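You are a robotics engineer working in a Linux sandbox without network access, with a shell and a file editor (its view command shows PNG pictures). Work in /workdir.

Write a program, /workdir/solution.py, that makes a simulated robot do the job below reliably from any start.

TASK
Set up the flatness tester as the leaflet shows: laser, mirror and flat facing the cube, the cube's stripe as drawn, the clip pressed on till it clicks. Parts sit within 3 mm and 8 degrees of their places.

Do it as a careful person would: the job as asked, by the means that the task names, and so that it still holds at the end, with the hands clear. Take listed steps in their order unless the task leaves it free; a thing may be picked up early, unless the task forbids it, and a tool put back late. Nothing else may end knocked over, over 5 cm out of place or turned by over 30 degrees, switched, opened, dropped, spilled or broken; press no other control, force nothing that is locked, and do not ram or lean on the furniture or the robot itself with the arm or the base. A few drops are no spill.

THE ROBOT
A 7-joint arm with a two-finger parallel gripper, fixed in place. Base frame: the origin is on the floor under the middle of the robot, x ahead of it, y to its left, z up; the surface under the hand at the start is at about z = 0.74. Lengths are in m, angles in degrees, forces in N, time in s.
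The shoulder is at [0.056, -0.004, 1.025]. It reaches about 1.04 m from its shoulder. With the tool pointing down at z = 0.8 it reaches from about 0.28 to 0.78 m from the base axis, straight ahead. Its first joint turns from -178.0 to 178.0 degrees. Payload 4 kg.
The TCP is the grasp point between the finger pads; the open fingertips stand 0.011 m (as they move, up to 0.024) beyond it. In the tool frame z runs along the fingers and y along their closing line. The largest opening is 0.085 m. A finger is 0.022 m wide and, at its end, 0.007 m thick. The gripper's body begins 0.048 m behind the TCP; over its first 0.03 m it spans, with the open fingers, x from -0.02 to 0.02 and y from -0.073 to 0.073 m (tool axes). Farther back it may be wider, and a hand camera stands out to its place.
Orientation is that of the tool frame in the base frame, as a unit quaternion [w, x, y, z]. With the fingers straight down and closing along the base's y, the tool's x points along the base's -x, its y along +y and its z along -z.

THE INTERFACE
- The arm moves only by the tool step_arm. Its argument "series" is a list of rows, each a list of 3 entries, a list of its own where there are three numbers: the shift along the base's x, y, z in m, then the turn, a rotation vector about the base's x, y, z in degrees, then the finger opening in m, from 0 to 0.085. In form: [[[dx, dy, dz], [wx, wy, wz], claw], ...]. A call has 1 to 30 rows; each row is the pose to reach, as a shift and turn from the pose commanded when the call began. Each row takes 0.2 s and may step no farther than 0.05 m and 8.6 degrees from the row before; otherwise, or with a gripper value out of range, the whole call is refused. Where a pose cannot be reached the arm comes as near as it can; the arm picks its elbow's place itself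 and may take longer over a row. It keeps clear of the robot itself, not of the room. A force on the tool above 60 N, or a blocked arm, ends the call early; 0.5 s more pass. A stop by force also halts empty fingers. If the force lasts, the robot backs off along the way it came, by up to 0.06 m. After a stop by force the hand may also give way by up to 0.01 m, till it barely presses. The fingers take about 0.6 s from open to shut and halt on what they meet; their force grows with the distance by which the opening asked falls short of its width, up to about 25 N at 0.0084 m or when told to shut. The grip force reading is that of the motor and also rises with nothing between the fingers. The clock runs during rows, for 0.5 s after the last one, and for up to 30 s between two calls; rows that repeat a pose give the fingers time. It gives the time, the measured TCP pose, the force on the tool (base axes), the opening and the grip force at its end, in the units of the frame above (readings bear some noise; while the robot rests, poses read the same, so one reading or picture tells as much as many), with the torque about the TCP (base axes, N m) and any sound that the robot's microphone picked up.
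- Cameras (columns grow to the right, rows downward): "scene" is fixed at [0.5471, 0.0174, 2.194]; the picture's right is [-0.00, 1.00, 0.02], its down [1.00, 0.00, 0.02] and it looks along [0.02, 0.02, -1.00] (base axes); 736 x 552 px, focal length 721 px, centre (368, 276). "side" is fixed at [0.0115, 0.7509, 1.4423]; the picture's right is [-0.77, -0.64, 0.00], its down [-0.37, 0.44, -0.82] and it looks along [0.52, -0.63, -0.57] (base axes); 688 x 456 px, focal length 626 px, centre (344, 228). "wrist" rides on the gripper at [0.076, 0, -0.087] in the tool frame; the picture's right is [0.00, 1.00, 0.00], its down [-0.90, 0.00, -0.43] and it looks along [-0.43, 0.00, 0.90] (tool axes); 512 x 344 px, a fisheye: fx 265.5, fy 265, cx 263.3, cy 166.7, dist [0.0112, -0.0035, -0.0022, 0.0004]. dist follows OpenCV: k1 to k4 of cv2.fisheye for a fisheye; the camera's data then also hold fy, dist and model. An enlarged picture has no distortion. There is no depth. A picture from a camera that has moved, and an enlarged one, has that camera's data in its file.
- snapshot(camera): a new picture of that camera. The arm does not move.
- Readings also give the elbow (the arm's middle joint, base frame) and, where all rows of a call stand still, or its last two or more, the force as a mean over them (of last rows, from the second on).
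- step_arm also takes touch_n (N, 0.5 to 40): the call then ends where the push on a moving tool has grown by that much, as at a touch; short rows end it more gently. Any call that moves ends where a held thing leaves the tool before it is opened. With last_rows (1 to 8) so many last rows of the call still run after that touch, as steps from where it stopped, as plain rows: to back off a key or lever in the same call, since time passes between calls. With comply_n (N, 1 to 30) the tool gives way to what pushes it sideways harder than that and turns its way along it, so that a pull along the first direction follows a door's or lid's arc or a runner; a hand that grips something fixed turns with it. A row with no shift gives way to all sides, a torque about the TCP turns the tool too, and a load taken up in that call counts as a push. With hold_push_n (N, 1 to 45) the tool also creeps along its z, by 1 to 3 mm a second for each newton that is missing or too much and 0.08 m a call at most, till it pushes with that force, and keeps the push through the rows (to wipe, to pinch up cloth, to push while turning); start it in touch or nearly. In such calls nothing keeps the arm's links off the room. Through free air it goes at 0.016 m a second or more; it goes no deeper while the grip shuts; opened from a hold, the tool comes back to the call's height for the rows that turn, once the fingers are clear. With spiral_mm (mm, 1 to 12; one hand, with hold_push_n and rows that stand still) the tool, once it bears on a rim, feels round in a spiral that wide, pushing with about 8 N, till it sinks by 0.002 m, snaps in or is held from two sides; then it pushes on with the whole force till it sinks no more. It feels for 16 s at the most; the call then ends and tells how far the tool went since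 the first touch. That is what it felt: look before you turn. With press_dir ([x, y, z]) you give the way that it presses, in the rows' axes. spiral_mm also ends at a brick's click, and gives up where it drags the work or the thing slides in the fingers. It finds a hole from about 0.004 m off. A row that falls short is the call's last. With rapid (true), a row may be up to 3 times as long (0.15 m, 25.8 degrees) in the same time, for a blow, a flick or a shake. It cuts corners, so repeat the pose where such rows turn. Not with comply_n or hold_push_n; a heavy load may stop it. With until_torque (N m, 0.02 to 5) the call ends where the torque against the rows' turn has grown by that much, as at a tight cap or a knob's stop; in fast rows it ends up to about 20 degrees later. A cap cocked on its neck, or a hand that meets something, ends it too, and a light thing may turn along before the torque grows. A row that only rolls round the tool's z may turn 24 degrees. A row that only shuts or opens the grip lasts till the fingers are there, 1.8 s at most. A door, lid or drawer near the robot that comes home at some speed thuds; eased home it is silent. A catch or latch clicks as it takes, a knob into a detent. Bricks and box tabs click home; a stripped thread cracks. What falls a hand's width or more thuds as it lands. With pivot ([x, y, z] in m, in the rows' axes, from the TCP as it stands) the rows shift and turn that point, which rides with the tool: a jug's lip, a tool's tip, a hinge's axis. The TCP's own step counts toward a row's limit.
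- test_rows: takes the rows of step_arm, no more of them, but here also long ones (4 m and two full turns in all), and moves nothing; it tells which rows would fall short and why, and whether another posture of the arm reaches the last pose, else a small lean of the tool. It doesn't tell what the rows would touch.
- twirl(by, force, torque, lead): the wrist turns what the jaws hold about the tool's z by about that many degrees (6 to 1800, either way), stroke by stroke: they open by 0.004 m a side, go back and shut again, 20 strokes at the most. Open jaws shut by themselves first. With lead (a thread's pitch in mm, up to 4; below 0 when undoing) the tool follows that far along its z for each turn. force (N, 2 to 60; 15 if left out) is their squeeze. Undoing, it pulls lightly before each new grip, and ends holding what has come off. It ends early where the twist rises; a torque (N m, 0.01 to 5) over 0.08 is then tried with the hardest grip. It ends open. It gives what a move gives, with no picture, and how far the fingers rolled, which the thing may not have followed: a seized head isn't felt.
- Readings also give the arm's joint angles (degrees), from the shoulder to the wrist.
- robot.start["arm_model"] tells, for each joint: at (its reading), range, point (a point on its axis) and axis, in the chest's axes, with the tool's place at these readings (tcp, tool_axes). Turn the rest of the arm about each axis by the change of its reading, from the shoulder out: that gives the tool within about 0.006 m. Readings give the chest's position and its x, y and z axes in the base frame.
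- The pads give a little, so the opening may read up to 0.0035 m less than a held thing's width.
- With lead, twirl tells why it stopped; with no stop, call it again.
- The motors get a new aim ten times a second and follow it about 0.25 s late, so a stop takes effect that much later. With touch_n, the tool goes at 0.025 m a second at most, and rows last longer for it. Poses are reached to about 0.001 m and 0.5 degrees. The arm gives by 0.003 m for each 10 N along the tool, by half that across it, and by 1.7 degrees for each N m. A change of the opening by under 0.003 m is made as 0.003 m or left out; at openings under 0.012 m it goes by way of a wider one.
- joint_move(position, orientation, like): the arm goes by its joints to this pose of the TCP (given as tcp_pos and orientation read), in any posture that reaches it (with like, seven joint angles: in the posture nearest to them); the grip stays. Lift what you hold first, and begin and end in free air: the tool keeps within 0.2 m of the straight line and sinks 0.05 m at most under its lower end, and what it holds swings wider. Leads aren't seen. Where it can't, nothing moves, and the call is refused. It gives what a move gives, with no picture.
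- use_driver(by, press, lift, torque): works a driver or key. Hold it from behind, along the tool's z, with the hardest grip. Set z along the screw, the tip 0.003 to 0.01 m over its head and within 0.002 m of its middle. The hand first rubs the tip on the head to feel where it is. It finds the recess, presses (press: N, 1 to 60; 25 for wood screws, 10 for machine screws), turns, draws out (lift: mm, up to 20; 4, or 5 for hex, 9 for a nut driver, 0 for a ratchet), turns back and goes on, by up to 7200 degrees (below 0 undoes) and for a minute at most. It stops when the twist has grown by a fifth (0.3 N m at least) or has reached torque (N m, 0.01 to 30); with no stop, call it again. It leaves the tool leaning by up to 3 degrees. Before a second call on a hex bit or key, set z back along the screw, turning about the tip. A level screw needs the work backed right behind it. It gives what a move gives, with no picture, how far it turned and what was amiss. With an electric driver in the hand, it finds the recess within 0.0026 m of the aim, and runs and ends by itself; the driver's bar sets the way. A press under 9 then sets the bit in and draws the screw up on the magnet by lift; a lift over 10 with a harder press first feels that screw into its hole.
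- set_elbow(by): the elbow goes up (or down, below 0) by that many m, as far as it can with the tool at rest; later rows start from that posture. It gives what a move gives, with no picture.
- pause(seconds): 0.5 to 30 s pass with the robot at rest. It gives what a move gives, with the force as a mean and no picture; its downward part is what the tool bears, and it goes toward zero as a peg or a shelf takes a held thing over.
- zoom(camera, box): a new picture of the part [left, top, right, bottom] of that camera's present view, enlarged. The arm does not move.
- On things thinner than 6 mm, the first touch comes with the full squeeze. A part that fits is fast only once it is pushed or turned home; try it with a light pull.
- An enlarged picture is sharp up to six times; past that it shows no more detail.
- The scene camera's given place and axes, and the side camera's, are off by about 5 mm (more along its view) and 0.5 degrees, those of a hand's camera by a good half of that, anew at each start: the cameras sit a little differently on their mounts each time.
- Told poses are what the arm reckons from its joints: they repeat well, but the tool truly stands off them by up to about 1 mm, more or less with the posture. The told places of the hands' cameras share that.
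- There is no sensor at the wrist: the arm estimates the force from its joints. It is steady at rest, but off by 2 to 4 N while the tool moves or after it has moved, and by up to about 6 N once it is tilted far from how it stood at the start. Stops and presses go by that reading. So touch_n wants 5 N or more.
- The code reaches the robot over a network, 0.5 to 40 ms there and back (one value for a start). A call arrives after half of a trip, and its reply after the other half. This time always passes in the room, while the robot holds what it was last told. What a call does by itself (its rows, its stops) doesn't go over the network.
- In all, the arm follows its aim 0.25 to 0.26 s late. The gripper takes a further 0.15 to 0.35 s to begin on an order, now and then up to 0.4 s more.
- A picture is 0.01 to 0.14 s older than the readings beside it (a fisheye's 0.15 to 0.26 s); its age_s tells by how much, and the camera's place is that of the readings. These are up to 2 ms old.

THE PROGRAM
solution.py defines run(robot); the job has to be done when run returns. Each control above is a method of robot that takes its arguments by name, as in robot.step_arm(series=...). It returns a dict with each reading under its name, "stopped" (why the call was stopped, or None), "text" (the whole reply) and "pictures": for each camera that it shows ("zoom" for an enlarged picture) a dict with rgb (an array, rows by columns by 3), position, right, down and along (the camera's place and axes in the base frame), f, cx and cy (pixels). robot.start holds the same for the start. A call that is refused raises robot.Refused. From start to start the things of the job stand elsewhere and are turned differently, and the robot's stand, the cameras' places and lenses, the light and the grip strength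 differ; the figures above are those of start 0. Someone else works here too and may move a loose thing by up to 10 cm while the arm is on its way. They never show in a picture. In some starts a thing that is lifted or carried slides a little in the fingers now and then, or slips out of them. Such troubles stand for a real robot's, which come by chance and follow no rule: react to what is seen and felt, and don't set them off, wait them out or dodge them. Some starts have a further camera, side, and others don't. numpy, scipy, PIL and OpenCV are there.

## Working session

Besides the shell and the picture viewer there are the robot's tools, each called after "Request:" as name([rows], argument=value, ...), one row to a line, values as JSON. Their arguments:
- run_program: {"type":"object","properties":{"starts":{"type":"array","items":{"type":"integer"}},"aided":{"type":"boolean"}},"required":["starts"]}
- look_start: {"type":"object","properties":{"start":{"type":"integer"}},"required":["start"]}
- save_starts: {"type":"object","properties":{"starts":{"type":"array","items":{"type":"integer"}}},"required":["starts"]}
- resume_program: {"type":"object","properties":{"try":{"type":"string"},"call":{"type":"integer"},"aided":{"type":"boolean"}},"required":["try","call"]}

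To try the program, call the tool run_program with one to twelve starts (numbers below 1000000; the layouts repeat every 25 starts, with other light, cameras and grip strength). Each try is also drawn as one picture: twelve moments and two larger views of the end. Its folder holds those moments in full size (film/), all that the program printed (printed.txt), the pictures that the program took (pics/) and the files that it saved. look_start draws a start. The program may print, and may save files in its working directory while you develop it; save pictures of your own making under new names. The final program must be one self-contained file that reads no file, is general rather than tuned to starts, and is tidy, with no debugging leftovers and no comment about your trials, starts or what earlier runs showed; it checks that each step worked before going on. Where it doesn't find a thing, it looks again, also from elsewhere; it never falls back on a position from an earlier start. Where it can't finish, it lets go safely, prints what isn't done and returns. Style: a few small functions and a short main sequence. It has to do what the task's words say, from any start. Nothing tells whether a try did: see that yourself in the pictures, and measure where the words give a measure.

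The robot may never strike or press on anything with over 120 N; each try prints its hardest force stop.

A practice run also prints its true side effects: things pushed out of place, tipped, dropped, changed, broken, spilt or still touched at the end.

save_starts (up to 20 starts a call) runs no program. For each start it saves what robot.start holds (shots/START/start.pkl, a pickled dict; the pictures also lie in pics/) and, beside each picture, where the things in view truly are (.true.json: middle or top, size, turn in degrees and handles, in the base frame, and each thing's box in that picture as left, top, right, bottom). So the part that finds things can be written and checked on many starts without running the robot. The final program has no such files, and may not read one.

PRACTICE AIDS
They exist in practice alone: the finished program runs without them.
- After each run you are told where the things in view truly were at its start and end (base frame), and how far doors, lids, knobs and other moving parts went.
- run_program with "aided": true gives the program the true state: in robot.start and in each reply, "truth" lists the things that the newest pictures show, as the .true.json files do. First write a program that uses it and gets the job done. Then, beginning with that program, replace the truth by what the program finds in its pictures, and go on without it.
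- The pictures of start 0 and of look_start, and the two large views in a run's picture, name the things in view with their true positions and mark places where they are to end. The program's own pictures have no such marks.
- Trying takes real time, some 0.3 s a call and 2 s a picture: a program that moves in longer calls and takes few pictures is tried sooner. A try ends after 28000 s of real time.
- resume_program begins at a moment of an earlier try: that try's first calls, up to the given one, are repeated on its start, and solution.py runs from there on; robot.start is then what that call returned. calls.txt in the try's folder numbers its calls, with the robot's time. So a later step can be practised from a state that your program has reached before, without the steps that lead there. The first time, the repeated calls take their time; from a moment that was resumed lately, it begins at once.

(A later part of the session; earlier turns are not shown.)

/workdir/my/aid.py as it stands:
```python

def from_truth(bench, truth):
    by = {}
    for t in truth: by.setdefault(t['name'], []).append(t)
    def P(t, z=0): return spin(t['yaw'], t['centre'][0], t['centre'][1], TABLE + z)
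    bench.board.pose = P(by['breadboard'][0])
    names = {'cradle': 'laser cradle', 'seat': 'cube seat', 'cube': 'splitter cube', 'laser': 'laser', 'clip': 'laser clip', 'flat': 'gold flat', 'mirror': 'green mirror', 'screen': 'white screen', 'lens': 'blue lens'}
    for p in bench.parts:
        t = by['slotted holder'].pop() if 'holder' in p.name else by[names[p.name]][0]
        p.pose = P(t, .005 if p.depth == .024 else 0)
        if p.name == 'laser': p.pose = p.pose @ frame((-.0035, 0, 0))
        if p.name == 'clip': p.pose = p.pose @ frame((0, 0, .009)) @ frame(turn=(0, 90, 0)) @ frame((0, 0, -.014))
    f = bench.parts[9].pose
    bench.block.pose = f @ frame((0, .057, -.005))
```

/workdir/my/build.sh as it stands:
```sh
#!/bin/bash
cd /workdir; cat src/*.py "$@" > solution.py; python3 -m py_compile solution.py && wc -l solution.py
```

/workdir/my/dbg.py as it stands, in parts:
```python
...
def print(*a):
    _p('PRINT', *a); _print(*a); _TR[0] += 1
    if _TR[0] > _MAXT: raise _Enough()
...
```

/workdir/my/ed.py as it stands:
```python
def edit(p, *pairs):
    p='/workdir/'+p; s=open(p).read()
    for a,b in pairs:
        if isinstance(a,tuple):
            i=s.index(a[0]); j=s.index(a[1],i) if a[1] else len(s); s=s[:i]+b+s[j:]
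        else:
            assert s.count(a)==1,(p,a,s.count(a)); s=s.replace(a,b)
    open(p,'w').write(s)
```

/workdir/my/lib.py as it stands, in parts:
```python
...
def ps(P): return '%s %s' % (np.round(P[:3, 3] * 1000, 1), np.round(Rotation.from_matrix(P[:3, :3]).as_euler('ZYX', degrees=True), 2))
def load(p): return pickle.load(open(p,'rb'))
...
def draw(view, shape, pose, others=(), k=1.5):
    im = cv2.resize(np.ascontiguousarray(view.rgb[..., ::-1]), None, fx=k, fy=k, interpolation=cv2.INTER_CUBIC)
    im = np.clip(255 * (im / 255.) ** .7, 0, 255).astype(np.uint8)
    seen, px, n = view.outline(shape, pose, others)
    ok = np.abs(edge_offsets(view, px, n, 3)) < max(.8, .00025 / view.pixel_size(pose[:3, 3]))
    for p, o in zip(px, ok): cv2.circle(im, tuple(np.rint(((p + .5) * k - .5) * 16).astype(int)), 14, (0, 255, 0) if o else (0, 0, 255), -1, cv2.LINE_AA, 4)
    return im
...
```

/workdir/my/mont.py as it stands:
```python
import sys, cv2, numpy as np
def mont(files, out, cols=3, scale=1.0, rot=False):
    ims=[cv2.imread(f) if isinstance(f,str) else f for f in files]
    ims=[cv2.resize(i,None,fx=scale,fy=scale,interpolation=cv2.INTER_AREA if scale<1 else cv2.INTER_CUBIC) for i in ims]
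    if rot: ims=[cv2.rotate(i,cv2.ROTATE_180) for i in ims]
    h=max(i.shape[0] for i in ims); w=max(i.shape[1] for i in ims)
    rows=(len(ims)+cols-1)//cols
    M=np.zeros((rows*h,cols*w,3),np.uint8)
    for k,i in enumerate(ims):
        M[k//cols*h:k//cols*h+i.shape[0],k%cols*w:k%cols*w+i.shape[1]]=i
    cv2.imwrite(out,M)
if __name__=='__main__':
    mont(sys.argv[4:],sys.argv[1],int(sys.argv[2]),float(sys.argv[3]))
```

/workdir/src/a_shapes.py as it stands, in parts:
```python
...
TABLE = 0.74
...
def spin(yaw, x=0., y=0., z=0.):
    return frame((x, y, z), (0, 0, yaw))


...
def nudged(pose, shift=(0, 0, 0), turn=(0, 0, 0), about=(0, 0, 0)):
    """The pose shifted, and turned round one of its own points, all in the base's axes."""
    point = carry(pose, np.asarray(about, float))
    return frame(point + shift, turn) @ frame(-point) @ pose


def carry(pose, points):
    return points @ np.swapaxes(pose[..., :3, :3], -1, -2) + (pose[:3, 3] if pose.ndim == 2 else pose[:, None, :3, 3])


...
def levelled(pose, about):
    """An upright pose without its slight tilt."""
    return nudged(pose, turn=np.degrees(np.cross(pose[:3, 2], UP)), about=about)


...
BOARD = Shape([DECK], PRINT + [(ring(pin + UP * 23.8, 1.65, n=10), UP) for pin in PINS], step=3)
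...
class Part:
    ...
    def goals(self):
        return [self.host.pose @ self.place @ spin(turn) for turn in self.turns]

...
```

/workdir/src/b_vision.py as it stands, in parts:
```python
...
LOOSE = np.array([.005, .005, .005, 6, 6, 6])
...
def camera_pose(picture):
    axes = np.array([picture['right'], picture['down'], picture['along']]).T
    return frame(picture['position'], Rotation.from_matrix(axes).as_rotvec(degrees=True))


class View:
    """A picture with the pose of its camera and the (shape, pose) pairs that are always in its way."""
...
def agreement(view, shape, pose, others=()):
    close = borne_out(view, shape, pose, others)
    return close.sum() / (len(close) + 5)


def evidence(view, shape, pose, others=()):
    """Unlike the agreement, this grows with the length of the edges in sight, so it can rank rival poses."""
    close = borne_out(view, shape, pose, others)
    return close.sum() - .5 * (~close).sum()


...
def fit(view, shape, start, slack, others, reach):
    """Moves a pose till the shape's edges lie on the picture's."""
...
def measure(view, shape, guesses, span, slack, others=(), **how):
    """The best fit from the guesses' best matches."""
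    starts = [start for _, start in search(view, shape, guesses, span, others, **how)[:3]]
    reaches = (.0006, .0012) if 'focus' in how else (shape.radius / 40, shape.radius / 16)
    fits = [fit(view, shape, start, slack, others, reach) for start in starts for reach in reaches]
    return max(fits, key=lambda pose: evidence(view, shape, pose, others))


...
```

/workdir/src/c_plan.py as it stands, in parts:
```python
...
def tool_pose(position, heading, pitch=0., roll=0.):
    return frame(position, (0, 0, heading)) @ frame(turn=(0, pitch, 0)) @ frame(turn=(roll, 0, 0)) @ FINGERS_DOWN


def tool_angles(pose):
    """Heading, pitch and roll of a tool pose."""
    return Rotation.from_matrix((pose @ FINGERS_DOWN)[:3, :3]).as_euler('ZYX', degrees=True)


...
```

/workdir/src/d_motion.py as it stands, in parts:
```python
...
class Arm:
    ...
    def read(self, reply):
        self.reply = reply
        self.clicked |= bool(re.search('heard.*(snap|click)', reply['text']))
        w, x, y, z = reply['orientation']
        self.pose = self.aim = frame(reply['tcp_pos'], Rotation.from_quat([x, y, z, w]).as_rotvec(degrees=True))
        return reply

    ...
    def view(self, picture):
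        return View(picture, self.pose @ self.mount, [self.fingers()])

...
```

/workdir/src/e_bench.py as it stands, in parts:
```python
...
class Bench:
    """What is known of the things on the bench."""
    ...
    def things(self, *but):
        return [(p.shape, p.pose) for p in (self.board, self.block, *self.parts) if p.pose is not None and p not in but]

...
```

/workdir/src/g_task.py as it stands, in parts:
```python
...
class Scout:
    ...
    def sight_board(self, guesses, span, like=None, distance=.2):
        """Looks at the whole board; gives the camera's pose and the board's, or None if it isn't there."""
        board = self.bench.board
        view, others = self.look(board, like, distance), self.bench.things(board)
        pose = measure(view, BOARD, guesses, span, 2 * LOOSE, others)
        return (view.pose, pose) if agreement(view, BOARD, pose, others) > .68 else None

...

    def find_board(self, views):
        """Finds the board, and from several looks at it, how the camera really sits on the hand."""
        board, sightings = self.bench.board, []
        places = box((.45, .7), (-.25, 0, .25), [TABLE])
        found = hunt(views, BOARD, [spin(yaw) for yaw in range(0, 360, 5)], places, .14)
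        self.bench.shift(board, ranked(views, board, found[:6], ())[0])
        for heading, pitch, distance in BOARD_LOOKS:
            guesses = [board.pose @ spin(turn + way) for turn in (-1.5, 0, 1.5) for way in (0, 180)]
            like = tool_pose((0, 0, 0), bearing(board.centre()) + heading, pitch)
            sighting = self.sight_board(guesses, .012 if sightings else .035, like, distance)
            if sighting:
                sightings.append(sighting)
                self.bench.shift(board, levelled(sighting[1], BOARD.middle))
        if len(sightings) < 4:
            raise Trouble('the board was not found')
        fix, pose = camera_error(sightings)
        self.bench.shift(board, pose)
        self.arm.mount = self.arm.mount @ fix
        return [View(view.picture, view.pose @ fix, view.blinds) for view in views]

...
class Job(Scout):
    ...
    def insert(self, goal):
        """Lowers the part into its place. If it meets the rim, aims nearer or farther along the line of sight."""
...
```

Request:
run_program(starts=[53,61])

```text
start 53: the program ran to its end; ended at 1444 s after 883 calls; force stops 0; side effects: none; picture: runs/024_start53/film.png
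truly, at the start (base frame, m): breadboard middle [0.682, 0.102, 0.752], turned -88.0 degrees; slotted holder middle [0.507, 0.087, 0.757], turned -102.0 degrees; gold flat middle [0.623, -0.113, 0.768], turned -87.0 degrees; slotted holder middle [0.497, -0.159, 0.757], turned -155.0 degrees; blue lens middle [0.661, -0.111, 0.768], turned -87.0 degrees; slotted holder middle [0.555, -0.228, 0.757], turned 167.0 degrees; white screen middle [0.699, -0.109, 0.768], turned -87.0 degrees; slotted holder middle [0.768, -0.188, 0.757], turned 151.0 degrees; green mirror middle [0.737, -0.107, 0.768], turned -87.0 degrees; cube seat middle [0.592, 0.455, 0.753], turned 89.0 degrees; splitter cube middle [0.503, 0.358, 0.752], turned 74.0 degrees; laser cradle middle [0.444, 0.051, 0.756], turned 109.0 degrees; laser middle [0.766, 0.389, 0.752], turned 169.0 degrees; laser clip middle [0.764, 0.326, 0.749], turned 125.0 degrees; slotted block middle [0.68, -0.11, 0.749], turned -87.0 degrees; disk rest middle [0.555, -0.305, 0.752], turned 90.0 degrees
truly, at the end (base frame, m): breadboard middle [0.682, 0.102, 0.752], turned -88.0 degrees; slotted holder middle [0.613, 0.069, 0.773], turned -88.0 degrees; gold flat middle [0.754, 0.075, 0.789], turned -88.0 degrees; slotted holder middle [0.753, 0.074, 0.773], turned 92.0 degrees; blue lens middle [0.681, 0.134, 0.789], turned 2.0 degrees; slotted holder middle [0.686, -0.007, 0.773], turned 2.0 degrees; white screen middle [0.614, 0.068, 0.789], turned -88.0 degrees; slotted holder middle [0.681, 0.135, 0.773], turned -178.0 degrees; green mirror middle [0.687, -0.007, 0.789], turned -178.0 degrees; cube seat middle [0.683, 0.071, 0.769], turned -88.0 degrees; splitter cube middle [0.683, 0.072, 0.788], turned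 92.0 degrees; laser cradle middle [0.678, 0.2, 0.772], turned 92.0 degrees; laser middle [0.677, 0.197, 0.788], turned -88.0 degrees; laser clip middle [0.678, 0.2, 0.79], turned -88.0 degrees; slotted block middle [0.68, -0.11, 0.749], turned -87.0 degrees; disk rest middle [0.555, -0.305, 0.752], turned 90.0 degrees
Looking again: the seat is not where it was
Looking again: the board is not where it was
Looking again: the board is not where it was
Looking again: the board is not where it was
Looking again: the board is not where it was
The flatness tester is set up.

start 61: the program ran to its end; ended at 732 s after 376 calls; force stops 0; side effects: none; picture: runs/024_start61/film.png
truly, at the start (base frame, m): breadboard middle [0.699, 0.142, 0.752], turned -88.0 degrees; slotted holder middle [0.533, -0.037, 0.757], turned -80.0 degrees; gold flat middle [0.65, -0.097, 0.768], turned -87.0 degrees; slotted holder middle [0.823, -0.226, 0.757], turned -74.0 degrees; blue lens middle [0.688, -0.096, 0.768], turned -87.0 degrees; slotted holder middle [0.388, -0.219, 0.757], turned -59.0 degrees; white screen middle [0.726, -0.094, 0.768], turned -87.0 degrees; slotted holder middle [0.47, -0.089, 0.757], turned 14.0 degrees; green mirror middle [0.764, -0.092, 0.768], turned -87.0 degrees; cube seat middle [0.48, 0.284, 0.753], turned -4.0 degrees; splitter cube middle [0.798, 0.389, 0.752], turned -114.0 degrees; laser cradle middle [0.559, 0.523, 0.756], turned 32.0 degrees; laser middle [0.428, 0.178, 0.752], turned -151.0 degrees; laser clip middle [0.528, 0.19, 0.749], turned -48.0 degrees; disk rest middle [0.555, -0.255, 0.752], turned 90.0 degrees; slotted block middle [0.707, -0.095, 0.749], turned -87.0 degrees
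truly, at the end (base frame, m): breadboard middle [0.699, 0.142, 0.752], turned -88.0 degrees; slotted holder middle [0.63, 0.109, 0.773], turned -88.0 degrees; gold flat middle [0.77, 0.113, 0.789], turned -88.0 degrees; slotted holder middle [0.703, 0.034, 0.773], turned 2.0 degrees; blue lens middle [0.698, 0.174, 0.789], turned 2.0 degrees; slotted holder middle [0.698, 0.175, 0.773], turned -179.0 degrees; white screen middle [0.631, 0.109, 0.789], turned -88.0 degrees; slotted holder middle [0.77, 0.114, 0.773], turned -88.0 degrees; green mirror middle [0.703, 0.033, 0.789], turned -178.0 degrees; cube seat middle [0.7, 0.112, 0.769], turned -88.0 degrees; splitter cube middle [0.699, 0.112, 0.788], turned -88.0 degrees; laser cradle middle [0.696, 0.24, 0.772], turned 91.0 degrees; laser middle [0.696, 0.236, 0.788], turned -90.0 degrees; laser clip middle [0.696, 0.24, 0.79], turned -89.0 degrees; slotted block middle [0.707, -0.095, 0.749], turned -87.0 degrees; disk rest middle [0.555, -0.255, 0.752], turned 90.0 degrees
The flatness tester is set up.
```

```bash
cd /workdir; ls runs/024_start53 | head; ls runs/024_start53/pics | wc -l; head -5 runs/024_start53/calls.txt | cut -c1-200; cat runs/024_start53/printed.txt; awk '{print $0}' runs/024_start53/calls.txt | grep -n -c zoom
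```

```text
calls.txt
film
film.png
pics
printed.txt
solution.py
746
1 0.9 s step_arm
2 1.9 s step_arm
3 8.3 s step_arm
4 13.2 s step_arm
5 22.8 s joint_move
Looking again: the seat is not where it was
Looking again: the board is not where it was
Looking again: the board is not where it was
Looking again: the board is not where it was
Looking again: the board is not where it was
The flatness tester is set up.
262
```

View /workdir/runs/024_start53/film.png

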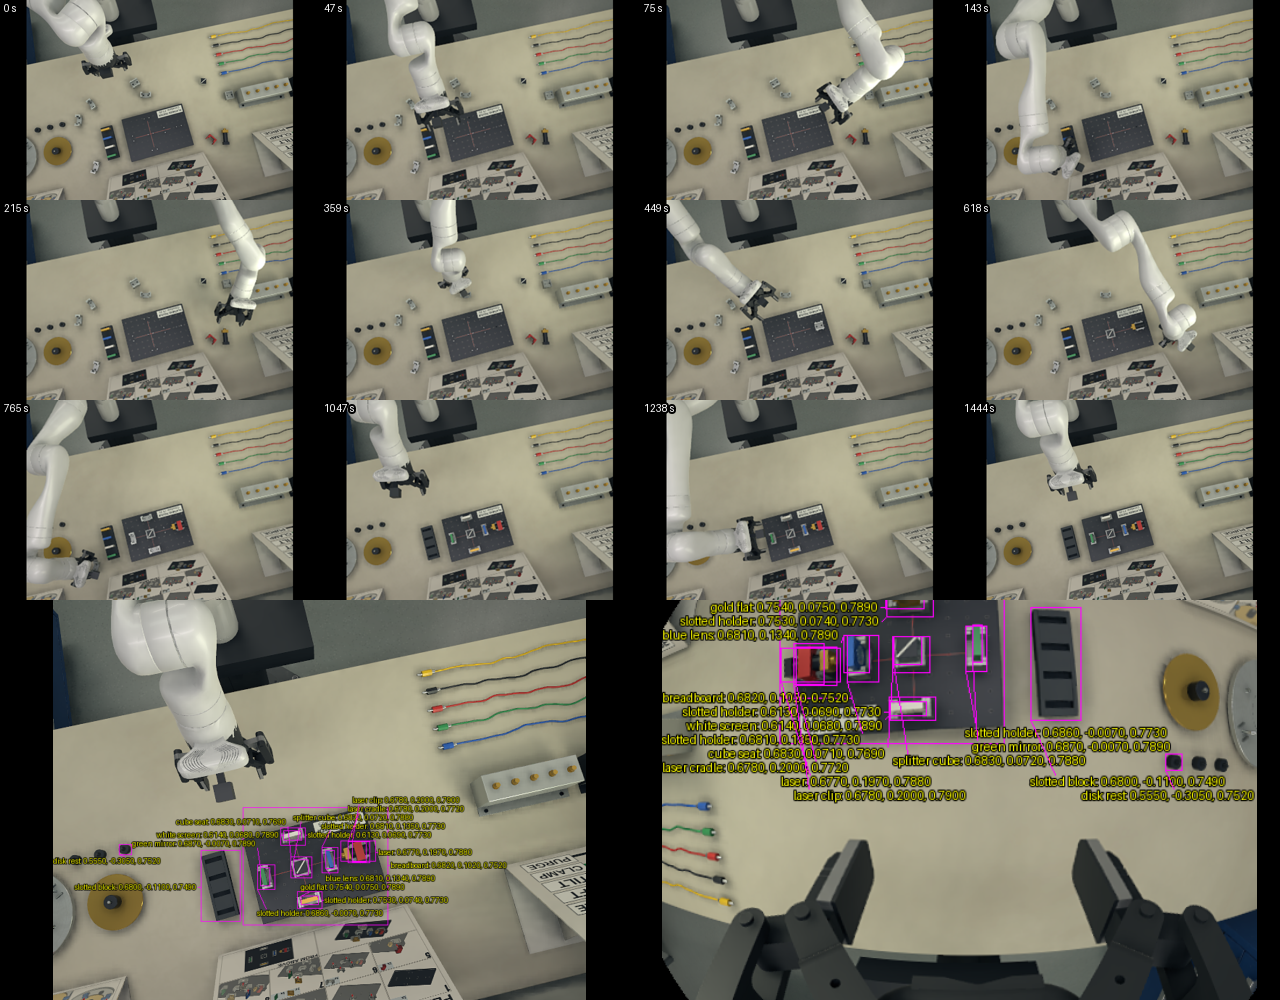

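```bash
cd /workdir; cat my/lib.py | head -60; grep zoom runs/024_start53/calls.txt | tail -130 | awk '{printf "%s:%s ", $1, $2}'; echo; ls runs/024_start53/pics | tail -8; cat runs/024_start53/pics/$(ls runs/024_start53/pics | grep zoom.json | tail -1)
```

```text
import pickle,sys,time,json,glob
exec(''.join(open(f).read() for f in sorted(glob.glob('/workdir/src/*.py'))))
np.set_printoptions(precision=2, suppress=True, linewidth=200)
def ps(P): return '%s %s' % (np.round(P[:3, 3] * 1000, 1), np.round(Rotation.from_matrix(P[:3, :3]).as_euler('ZYX', degrees=True), 2))
def load(p): return pickle.load(open(p,'rb'))
def view_of(f):
    return View(f['pic'],f['cam'],[(Shape([s*1000 for s in sol],step=50),p) for sol,p in f['blinds']])
def others_of(f): return [(globals()[n],p) for n,p in f['others'] if n]
def draw(view, shape, pose, others=(), k=1.5):
    im = cv2.resize(np.ascontiguousarray(view.rgb[..., ::-1]), None, fx=k, fy=k, interpolation=cv2.INTER_CUBIC)
    im = np.clip(255 * (im / 255.) ** .7, 0, 255).astype(np.uint8)
    seen, px, n = view.outline(shape, pose, others)
    ok = np.abs(edge_offsets(view, px, n, 3)) < max(.8, .00025 / view.pixel_size(pose[:3, 3]))
    for p, o in zip(px, ok): cv2.circle(im, tuple(np.rint(((p + .5) * k - .5) * 16).astype(int)), 14, (0, 255, 0) if o else (0, 0, 255), -1, cv2.LINE_AA, 4)
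    return im
sys.path.insert(0,'/workdir/my')
from mont import mont
def survey_of(st, told=False):
    s=load(f'/workdir/runs/012_start{st}/survey.pkl'); sh=Shape(finger_boxes(.085,.085),step=50)
    return s,[View(d['pic'],d['tool']@s['told' if told else 'mount'],[(sh,d['tool'])]) for d in s['views']]
exec(open('/workdir/my/aid.py').read())
def hm_image(H,top=.12):
    im=cv2.applyColorMap(np.clip((H-TABLE)/top*255,0,255).astype(np.uint8),cv2.COLORMAP_TURBO); return im
508:992.6 510:994.6 512:996.5 514:998.6 516:1000.2 518:1002.0 520:1003.9 522:1005.5 524:1007.0 526:1009.0 528:1010.4 530:1012.2 532:1013.6 534:1015.6 536:1017.4 538:1019.2 540:1021.0 542:1022.9 544:1024.8 546:1026.5 548:1028.2 550:1030.7 554:1033.6 592:1084.0 594:1086.5 596:1092.2 598:1095.7 600:1099.5 602:1101.8 604:1114.3 606:1116.7 608:1118.5 610:1120.2 612:1122.0 614:1123.5 616:1125.5 618:1126.9 620:1128.9 622:1130.8 624:1133.5 626:1135.4 628:1137.9 630:1139.7 632:1141.3 634:1143.0 636:1145.1 638:1146.4 640:1148.3 642:1149.7 644:1151.8 646:1153.6 648:1155.3 650:1157.1 652:1158.9 654:1160.7 656:1162.4 658:1164.1 660:1166.3 664:1169.3 702:1219.3 704:1222.4 706:1228.8 708:1231.8 710:1235.7 712:1237.8 714:1249.5 716:1251.9 718:1253.6 720:1255.4 722:1257.1 724:1258.7 726:1260.6 728:1262.0 730:1264.0 732:1266.2 734:1268.3 736:1270.1 738:1271.9 740:1273.7 742:1275.3 744:1277.0 746:1279.0 748:1280.4 750:1282.9 752:1284.4 754:1286.5 756:1288.9 758:1290.7 760:1292.3 762:1294.2 764:1295.9 766:1297.7 768:1299.4 770:1301.8 774:1304.8 812:1355.6 814:1358.3 816:1364.0 818:1367.3 820:1371.2 822:1373.3 824:1386.4 826:1388.9 828:1390.7 830:1392.5 832:1394.2 834:1395.8 836:1397.8 838:1399.3 840:1401.3 842:1403.2 844:1405.2 846:1406.8 848:1408.7 850:1410.5 852:1412.1 854:1413.8 856:1415.8 858:1417.2 860:1419.1 862:1420.3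 864:1423.1 866:1424.9 868:1427.4 870:1429.3 872:1431.1 874:1432.9 876:1434.7 878:1436.6 880:1438.6 
925_zoom.json
925_zoom.png
927_zoom.json
927_zoom.png
929_zoom.json
929_zoom.png
931_zoom.json
931_zoom.png
{"position": [0.7029, 0.1628, 1.035], "right": [0.9391, -0.3436, -0.0001], "down": [-0.3101, -0.8477, 0.4304], "along": [-0.1479, -0.4042, -0.9027], "f": 350.8, "cx": 278.6, "cy": 299.0, "age_s": 0.187}
```

```bash
cd /workdir; cat my/mont.py; python3 - <<'E'
import json,glob,re,numpy as np
fs=sorted(glob.glob('/workdir/runs/024_start53/pics/*_zoom.json'),key=lambda f:int(f.split('/')[-1].split('_')[0]))
for f in fs:
    d=json.load(open(f))
    if d['position'][2]>0.98: print(f.split('/')[-1],d['position'],d['along'],d['f'])
E
```

```text
import sys, cv2, numpy as np
def mont(files, out, cols=3, scale=1.0, rot=False):
    ims=[cv2.imread(f) if isinstance(f,str) else f for f in files]
    ims=[cv2.resize(i,None,fx=scale,fy=scale,interpolation=cv2.INTER_AREA if scale<1 else cv2.INTER_CUBIC) for i in ims]
    if rot: ims=[cv2.rotate(i,cv2.ROTATE_180) for i in ims]
    h=max(i.shape[0] for i in ims); w=max(i.shape[1] for i in ims)
    rows=(len(ims)+cols-1)//cols
    M=np.zeros((rows*h,cols*w,3),np.uint8)
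    for k,i in enumerate(ims):
        M[k//cols*h:k//cols*h+i.shape[0],k%cols*w:k%cols*w+i.shape[1]]=i
    cv2.imwrite(out,M)
if __name__=='__main__':
    mont(sys.argv[4:],sys.argv[1],int(sys.argv[2]),float(sys.argv[3]))
053_zoom.json [0.6456, 0.1968, 1.0627] [0.0274, -0.0734, -0.9969] 418.0
058_zoom.json [0.5742, 0.0145, 1.0077] [0.1913, 0.1611, -0.9682] 342.7
065_zoom.json [0.6844, -0.0029, 1.062] [0.0006, 0.0789, -0.9969] 483.7
161_zoom.json [0.6811, 0.215, 1.0204] [-0.0026, -0.578, -0.8161] 439.7
202_zoom.json [0.643, 0.2035, 1.0625] [0.0252, -0.074, -0.9969] 419.7
207_zoom.json [0.578, 0.015, 1.0096] [0.188, 0.1622, -0.9687] 342.7
213_zoom.json [0.6807, -0.0052, 1.0635] [0.0003, 0.0805, -0.9968] 485.0
483_zoom.json [0.6804, 0.0154, 1.0281] [-0.0036, 0.0798, -0.9968] 421.4
487_zoom.json [0.6802, 0.0155, 1.0283] [-0.0031, 0.0798, -0.9968] 421.4
526_zoom.json [0.6711, 0.1522, 1.0775] [-0.0163, 0.0902, -0.9958] 443.6
530_zoom.json [0.6132, 0.0454, 1.0291] [0.0583, 0.0515, -0.997] 342.7
536_zoom.json [0.6814, -0.0052, 1.0627] [-0.001, 0.08, -0.9968] 486.3
595_zoom.json [0.681, 0.0143, 1.0287] [-0.0033, 0.0803, -0.9968] 423.1
599_zoom.json [0.681, 0.0144, 1.0285] [-0.0036, 0.0804, -0.9968] 422.6
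638_zoom.json [0.6714, 0.1522, 1.0764] [-0.0206, 0.0956, -0.9952] 442.1
642_zoom.json [0.6133, 0.0467, 1.0283] [0.0607, 0.0498, -0.9969] 342.7
648_zoom.json [0.6806, -0.0053, 1.0628] [-0.001, 0.0823, -0.9966] 485.9
707_zoom.json [0.6802, 0.0156, 1.0288] [0.0036, 0.0749, -0.9972] 423.3
711_zoom.json [0.6803, 0.0157, 1.0284] [0.003, 0.0752, -0.9972] 422.4
750_zoom.json [0.6707, 0.1527, 1.0771] [-0.0151, 0.0938, -0.9955] 444.0
754_zoom.json [0.6133, 0.0465, 1.0279] [0.0587, 0.0518, -0.997] 342.7
761_zoom.json [0.6809, -0.0045, 1.0628] [0.0001, 0.0774, -0.997] 484.5
819_zoom.json [0.6816, 0.0153, 1.0289] [-0.0023, 0.079, -0.9969] 424.6
824_zoom.json [0.6816, 0.0153, 1.0287] [-0.0027, 0.0792, -0.9968] 424.3
862_zoom.json [0.6705, 0.1496, 1.0769] [-0.0212, 0.0972, -0.995] 442.7
866_zoom.json [0.6125, 0.0457, 1.0281] [0.0604, 0.0518, -0.9968] 342.6
873_zoom.json [0.6804, -0.0053, 1.063] [0.0009, 0.0788, -0.9969] 485.6
931_zoom.json [0.7029, 0.1628, 1.035] [-0.1479, -0.4042, -0.9027] 350.8
```

```bash
cd /workdir; cat > my/t38.py <<'E'
exec(open('/workdir/my/lib.py').read())
board=spin(-88,.682,.102,TABLE)
b=Bench(); b.board.pose=board
for p in b.parts: p.pose=p.goals()[0]
ims=[]
for n in (161,483,487,526,530,536,595,931):
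    d=json.load(open(f'/workdir/runs/024_start53/pics/{n:03d}_zoom.json')); d['rgb']=cv2.imread(f'/workdir/runs/024_start53/pics/{n:03d}_zoom.png')[...,::-1].copy()
    cam=camera_pose(d); v=View(d,cam)
    others=b.things(b.board) if n>400 else []
    pose=measure(v,BOARD,[board],.015,2*LOOSE,others)
    print(n,'%.2f'%agreement(v,BOARD,pose,others),ps(pose),np.round(1000*norm(carry(pose,BOARD.corners)-carry(board,BOARD.corners),axis=1).max(),1))
    ims.append(draw(v,BOARD,pose,others,k=1))
mont([ims[1],ims[3],ims[4],ims[7]],'/workdir/my/m1.png',2)
E
python3 my/t38.py
```

```text
161 0.84 [682.8 103.5 737.7] [-87.57   0.39  -0.18] 4.6
483 0.43 [677.4 104.2 739.2] [-87.61   0.26  -0.18] 6.3
487 0.48 [677.5 104.1 739.3] [-87.55   0.2   -0.09] 6.3
526 0.89 [678.4 101.2 738.8] [-87.57  -0.19  -0.13] 5.1
530 0.80 [682.4 101.8 739.2] [-87.58   0.24   0.19] 2.4
536 0.86 [683.1 104.3 739.6] [-87.51   0.34  -0.23] 4.2
595 0.54 [677.5 104.3 739.2] [-87.64   0.23   0.03] 6.1
931 0.78 [683.5 103.  738.8] [-87.53   0.38  -0.15] 4.0
```

View /workdir/my/m1.png

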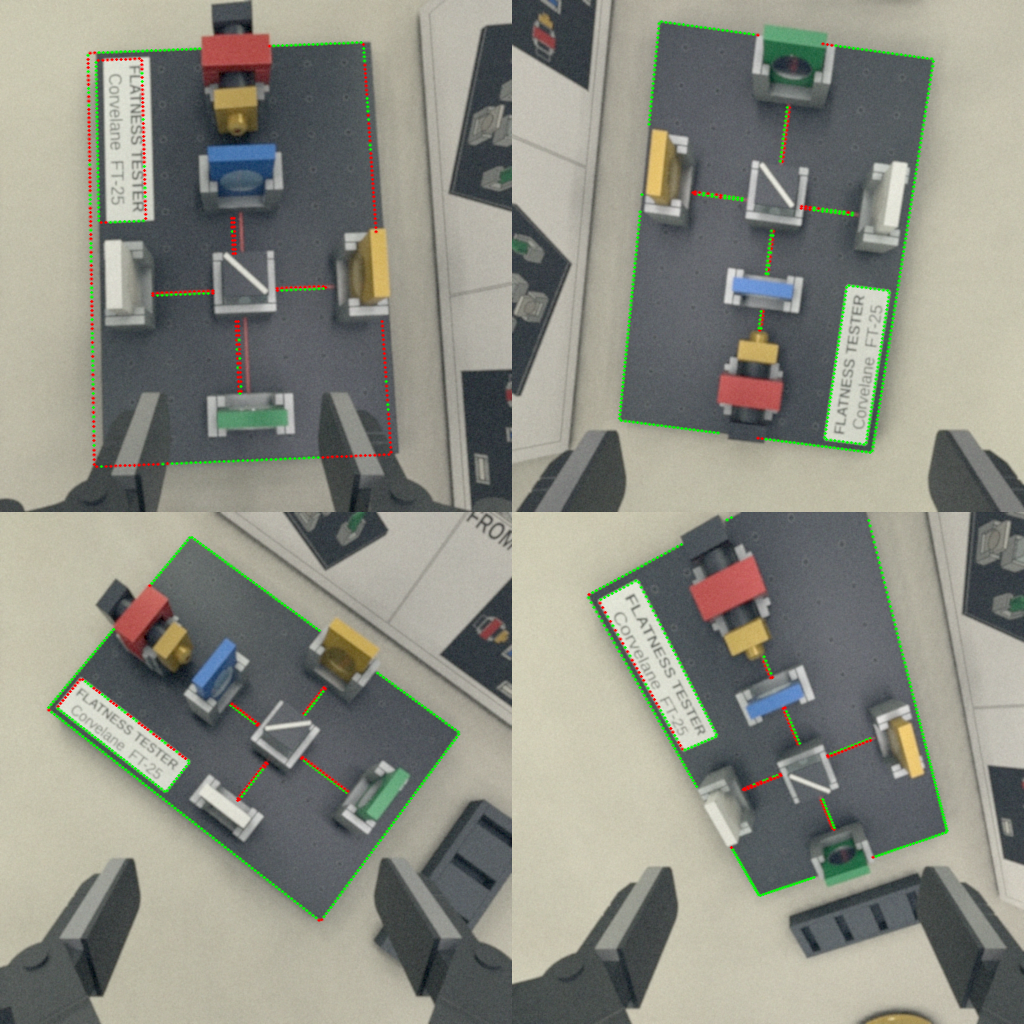

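```bash
cd /workdir; cat > my/t39.py <<'E'
exec(open('/workdir/my/lib.py').read())
rng=np.random.default_rng(0)
cases=[]
for run,board in (('024_start53',spin(-87.57,.682,.102,TABLE)),('024_start61',spin(-88,.699,.142,TABLE))):
    b=Bench(); b.board.pose=board
    for p in b.parts: p.pose=p.goals()[0]
    for f in sorted(glob.glob(f'/workdir/runs/{run}/pics/*_zoom.json')):
        d=json.load(open(f)); n=int(f.split('/')[-1][:3])
        if d['position'][2]<.99: continue
        d['rgb']=cv2.imread(f.replace('json','png'))[...,::-1].copy()
        v=View(d,camera_pose(d)); others=b.things(b.board) if n>330 else []
        ref=max((fit(v,BOARD,nudged(board,(x,y,0)),2*LOOSE,others,.006) for x in (-.003,0,.003) for y in (-.003,0,.003)),key=lambda p:evidence(v,BOARD,p,others))
        cases.append((run,n,v,others,levelled(ref,BOARD.middle),agreement(v,BOARD,ref,others)))
def old(v,g,o): return measure(v,BOARD,[g],.015,2*LOOSE,o)
def near(v,g,o): return measure(v,BOARD,[g],.004,2*LOOSE,o)
def direct(v,g,o): return fit(v,BOARD,g,2*LOOSE,o,.004)
def direct6(v,g,o): return fit(v,BOARD,g,2*LOOSE,o,.007)
tot={}
for run,n,v,o,ref,a in cases:
    row=[]
    gs=[nudged(ref,rng.normal(0,.001,3),(0,0,rng.normal(0,.2)),BOARD.middle) for _ in range(6)]
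    for m in (old,near,direct,direct6):
        ok=sum(agreement(v,BOARD,m(v,g,o),o)>.68 for g in gs); row.append(ok); tot[m.__name__]=tot.get(m.__name__,0)+ok
    print(run,n,'%.2f'%a,row)
print(tot,6*len(cases))
E
time python3 my/t39.py
```

```text
024_start53 53 0.82 [np.int64(6), np.int64(6), np.int64(6), np.int64(6)]
024_start53 58 0.71 [np.int64(6), np.int64(6), np.int64(6), np.int64(6)]
024_start53 65 0.84 [np.int64(5), np.int64(6), np.int64(6), np.int64(6)]
024_start53 161 0.84 [np.int64(4), np.int64(6), np.int64(6), np.int64(6)]
024_start53 202 0.81 [np.int64(5), np.int64(6), np.int64(6), np.int64(6)]
024_start53 207 0.72 [np.int64(3), np.int64(6), np.int64(6), np.int64(6)]
024_start53 213 0.82 [np.int64(6), np.int64(6), np.int64(6), np.int64(6)]
024_start53 483 0.75 [np.int64(4), np.int64(6), np.int64(6), np.int64(6)]
024_start53 487 0.78 [np.int64(2), np.int64(6), np.int64(6), np.int64(6)]
024_start53 526 0.89 [np.int64(6), np.int64(6), np.int64(6), np.int64(6)]
024_start53 530 0.80 [np.int64(6), np.int64(6), np.int64(6), np.int64(6)]
024_start53 536 0.86 [np.int64(6), np.int64(6), np.int64(6), np.int64(6)]
024_start53 595 0.78 [np.int64(3), np.int64(6), np.int64(6), np.int64(6)]
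024_start53 599 0.78 [np.int64(5), np.int64(6), np.int64(6), np.int64(6)]
024_start53 638 0.89 [np.int64(6), np.int64(6), np.int64(6), np.int64(6)]
024_start53 642 0.79 [np.int64(6), np.int64(6), np.int64(6), np.int64(6)]
024_start53 648 0.85 [np.int64(6), np.int64(6), np.int64(6), np.int64(6)]
024_start53 707 0.78 [np.int64(3), np.int64(6), np.int64(5), np.int64(6)]
024_start53 711 0.78 [np.int64(4), np.int64(6), np.int64(6), np.int64(6)]
024_start53 750 0.90 [np.int64(6), np.int64(6), np.int64(6), np.int64(6)]
024_start53 754 0.79 [np.int64(6), np.int64(6), np.int64(6), np.int64(6)]
024_start53 761 0.86 [np.int64(6), np.int64(6), np.int64(6), np.int64(6)]
024_start53 819 0.77 [np.int64(2), np.int64(6), np.int64(6), np.int64(6)]
024_start53 824 0.76 [np.int64(3), np.int64(6), np.int64(6), np.int64(6)]
024_start53 862 0.90 [np.int64(6), np.int64(6), np.int64(6), np.int64(6)]
024_start53 866 0.79 [np.int64(6), np.int64(6), np.int64(5), np.int64(6)]
024_start53 873 0.85 [np.int64(6), np.int64(6), np.int64(6), np.int64(6)]
024_start53 931 0.77 [np.int64(6), np.int64(6), np.int64(6), np.int64(6)]
024_start61 48 0.94 [np.int64(6), np.int64(6), np.int64(6), np.int64(6)]
024_start61 53 0.81 [np.int64(6), np.int64(6), np.int64(6), np.int64(6)]
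024_start61 60 0.93 [np.int64(6), np.int64(6), np.int64(6), np.int64(6)]
024_start61 116 0.79 [np.int64(5), np.int64(6), np.int64(6), np.int64(6)]
024_start61 118 0.88 [np.int64(6), np.int64(6), np.int64(6), np.int64(6)]
024_start61 120 0.66 [np.int64(1), np.int64(1), np.int64(1), np.int64(1)]
024_start61 412 0.86 [np.int64(6), np.int64(6), np.int64(6), np.int64(6)]
{'old': np.int64(175), 'near': np.int64(205), 'direct': np.int64(203), 'direct6': np.int64(205)} 210
real	0m56.741s
user	0m56.631s
sys	0m0.349s
```

```bash
cd /workdir; cat > /tmp/t3.py <<'E'
exec(open('/workdir/my/ed.py').read())
edit('src/g_task.py',
(("""        pose = measure(view, BOARD, guesses, span, 2 * LOOSE, others)
""", """    def find_board(self, views):"""),
"""        searched = measure(view, BOARD, guesses, span, 2 * LOOSE, others)
        unmoved = fit(view, BOARD, board.pose, 2 * LOOSE, others, .007)
        pose = max(searched, unmoved, key=lambda rival: evidence(view, BOARD, rival, others))
        return (view.pose, pose) if agreement(view, BOARD, pose, others) > .68 else None

    def board_is_there(self):
        pose = self.bench.board.pose
        if pose is None:
            return False
        aside = tool_pose((0, 0, 0), tool_angles(self.arm.pose)[0] + 90)
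        sighting = self.sight_board([pose], .015) or self.sight_board([pose], .015, aside, .24)
        if sighting is None:
            return False
        return norm(carry(sighting[1], BOARD.corners) - carry(pose, BOARD.corners), axis=1).max() < .007

"""))
E
python3 /tmp/t3.py && my/build.sh; python3 - <<'E'
import json,glob,sys
sys.path.insert(0,'/workdir/my')
from mont import mont
fs=[f for f in sorted(glob.glob('/workdir/runs/024_start53/pics/*_zoom.json')) if 128<=int(f.split('/')[-1][:3])<=161]
for f in fs:
    d=json.load(open(f)); print(f.split('/')[-1],d['position'],d['along'],d['f'])
mont([f.replace('json','png') for f in fs[-12:]],'/workdir/my/m1.png',4,.5)
E
sed -n 125,165p runs/024_start53/calls.txt | tr '\n' ';'
```

```text
1581 solution.py
128_zoom.json [0.5861, -0.2823, 0.9191] [-0.2128, 0.3735, -0.9029] 848.5
130_zoom.json [0.6092, -0.1945, 0.9186] [-0.3746, -0.2125, -0.9025] 837.7
133_zoom.json [0.5375, 0.0324, 0.9191] [-0.2106, 0.3769, -0.902] 835.0
135_zoom.json [0.5626, 0.1196, 0.919] [-0.373, -0.2105, -0.9036] 846.5
137_zoom.json [0.7789, -0.2199, 0.9283] [-0.0924, 0.2502, -0.9638] 880.5
139_zoom.json [0.8009, -0.1743, 0.9279] [-0.2504, -0.0948, -0.9635] 858.9
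142_zoom.json [0.5236, 0.0816, 0.8844] [-0.4802, -0.1727, -0.86] 1115.2
148_zoom.json [0.7619, 0.2051, 0.9088] [-0.5079, -0.0232, -0.8612] 769.6
154_zoom.json [0.7412, 0.2006, 0.9341] [-0.43, 0.0028, -0.9028] 1350.2
157_zoom.json [0.5931, 0.524, 0.8902] [-0.0097, -0.3512, -0.9363] 1213.0
161_zoom.json [0.6811, 0.215, 1.0204] [-0.0026, -0.578, -0.8161] 439.7
125 373.8 s step_arm;126 374.9 s step_arm;127 376.3 s step_arm;128 376.4 s zoom;129 381.1 s step_arm;130 381.1 s zoom;131 384.5 s step_arm;132 385.4 s step_arm;133 388.6 s step_arm;134 388.6 s zoom;135 392.6 s step_arm;136 392.6 s snapshot;137 394.8 s step_arm;138 394.8 s snapshot;139 396.9 s step_arm;140 396.9 s snapshot;141 398.8 s step_arm;142 398.8 s snapshot;143 401.0 s step_arm;144 401.0 s snapshot;145 403.3 s step_arm;146 403.3 s snapshot;147 405.5 s step_arm;148 405.5 s snapshot;149 407.3 s step_arm;150 407.3 s snapshot;151 409.9 s step_arm;152 409.9 s snapshot;153 412.5 s step_arm;154 412.5 s snapshot;155 414.7 s step_arm;156 414.7 s snapshot;157 416.9 s step_arm;158 416.9 s snapshot;159 418.5 s step_arm;160 418.5 s snapshot;161 420.9 s step_arm;162 420.9 s snapshot;163 423.1 s step_arm;164 423.1 s snapshot;165 425.3 s step_arm;
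```

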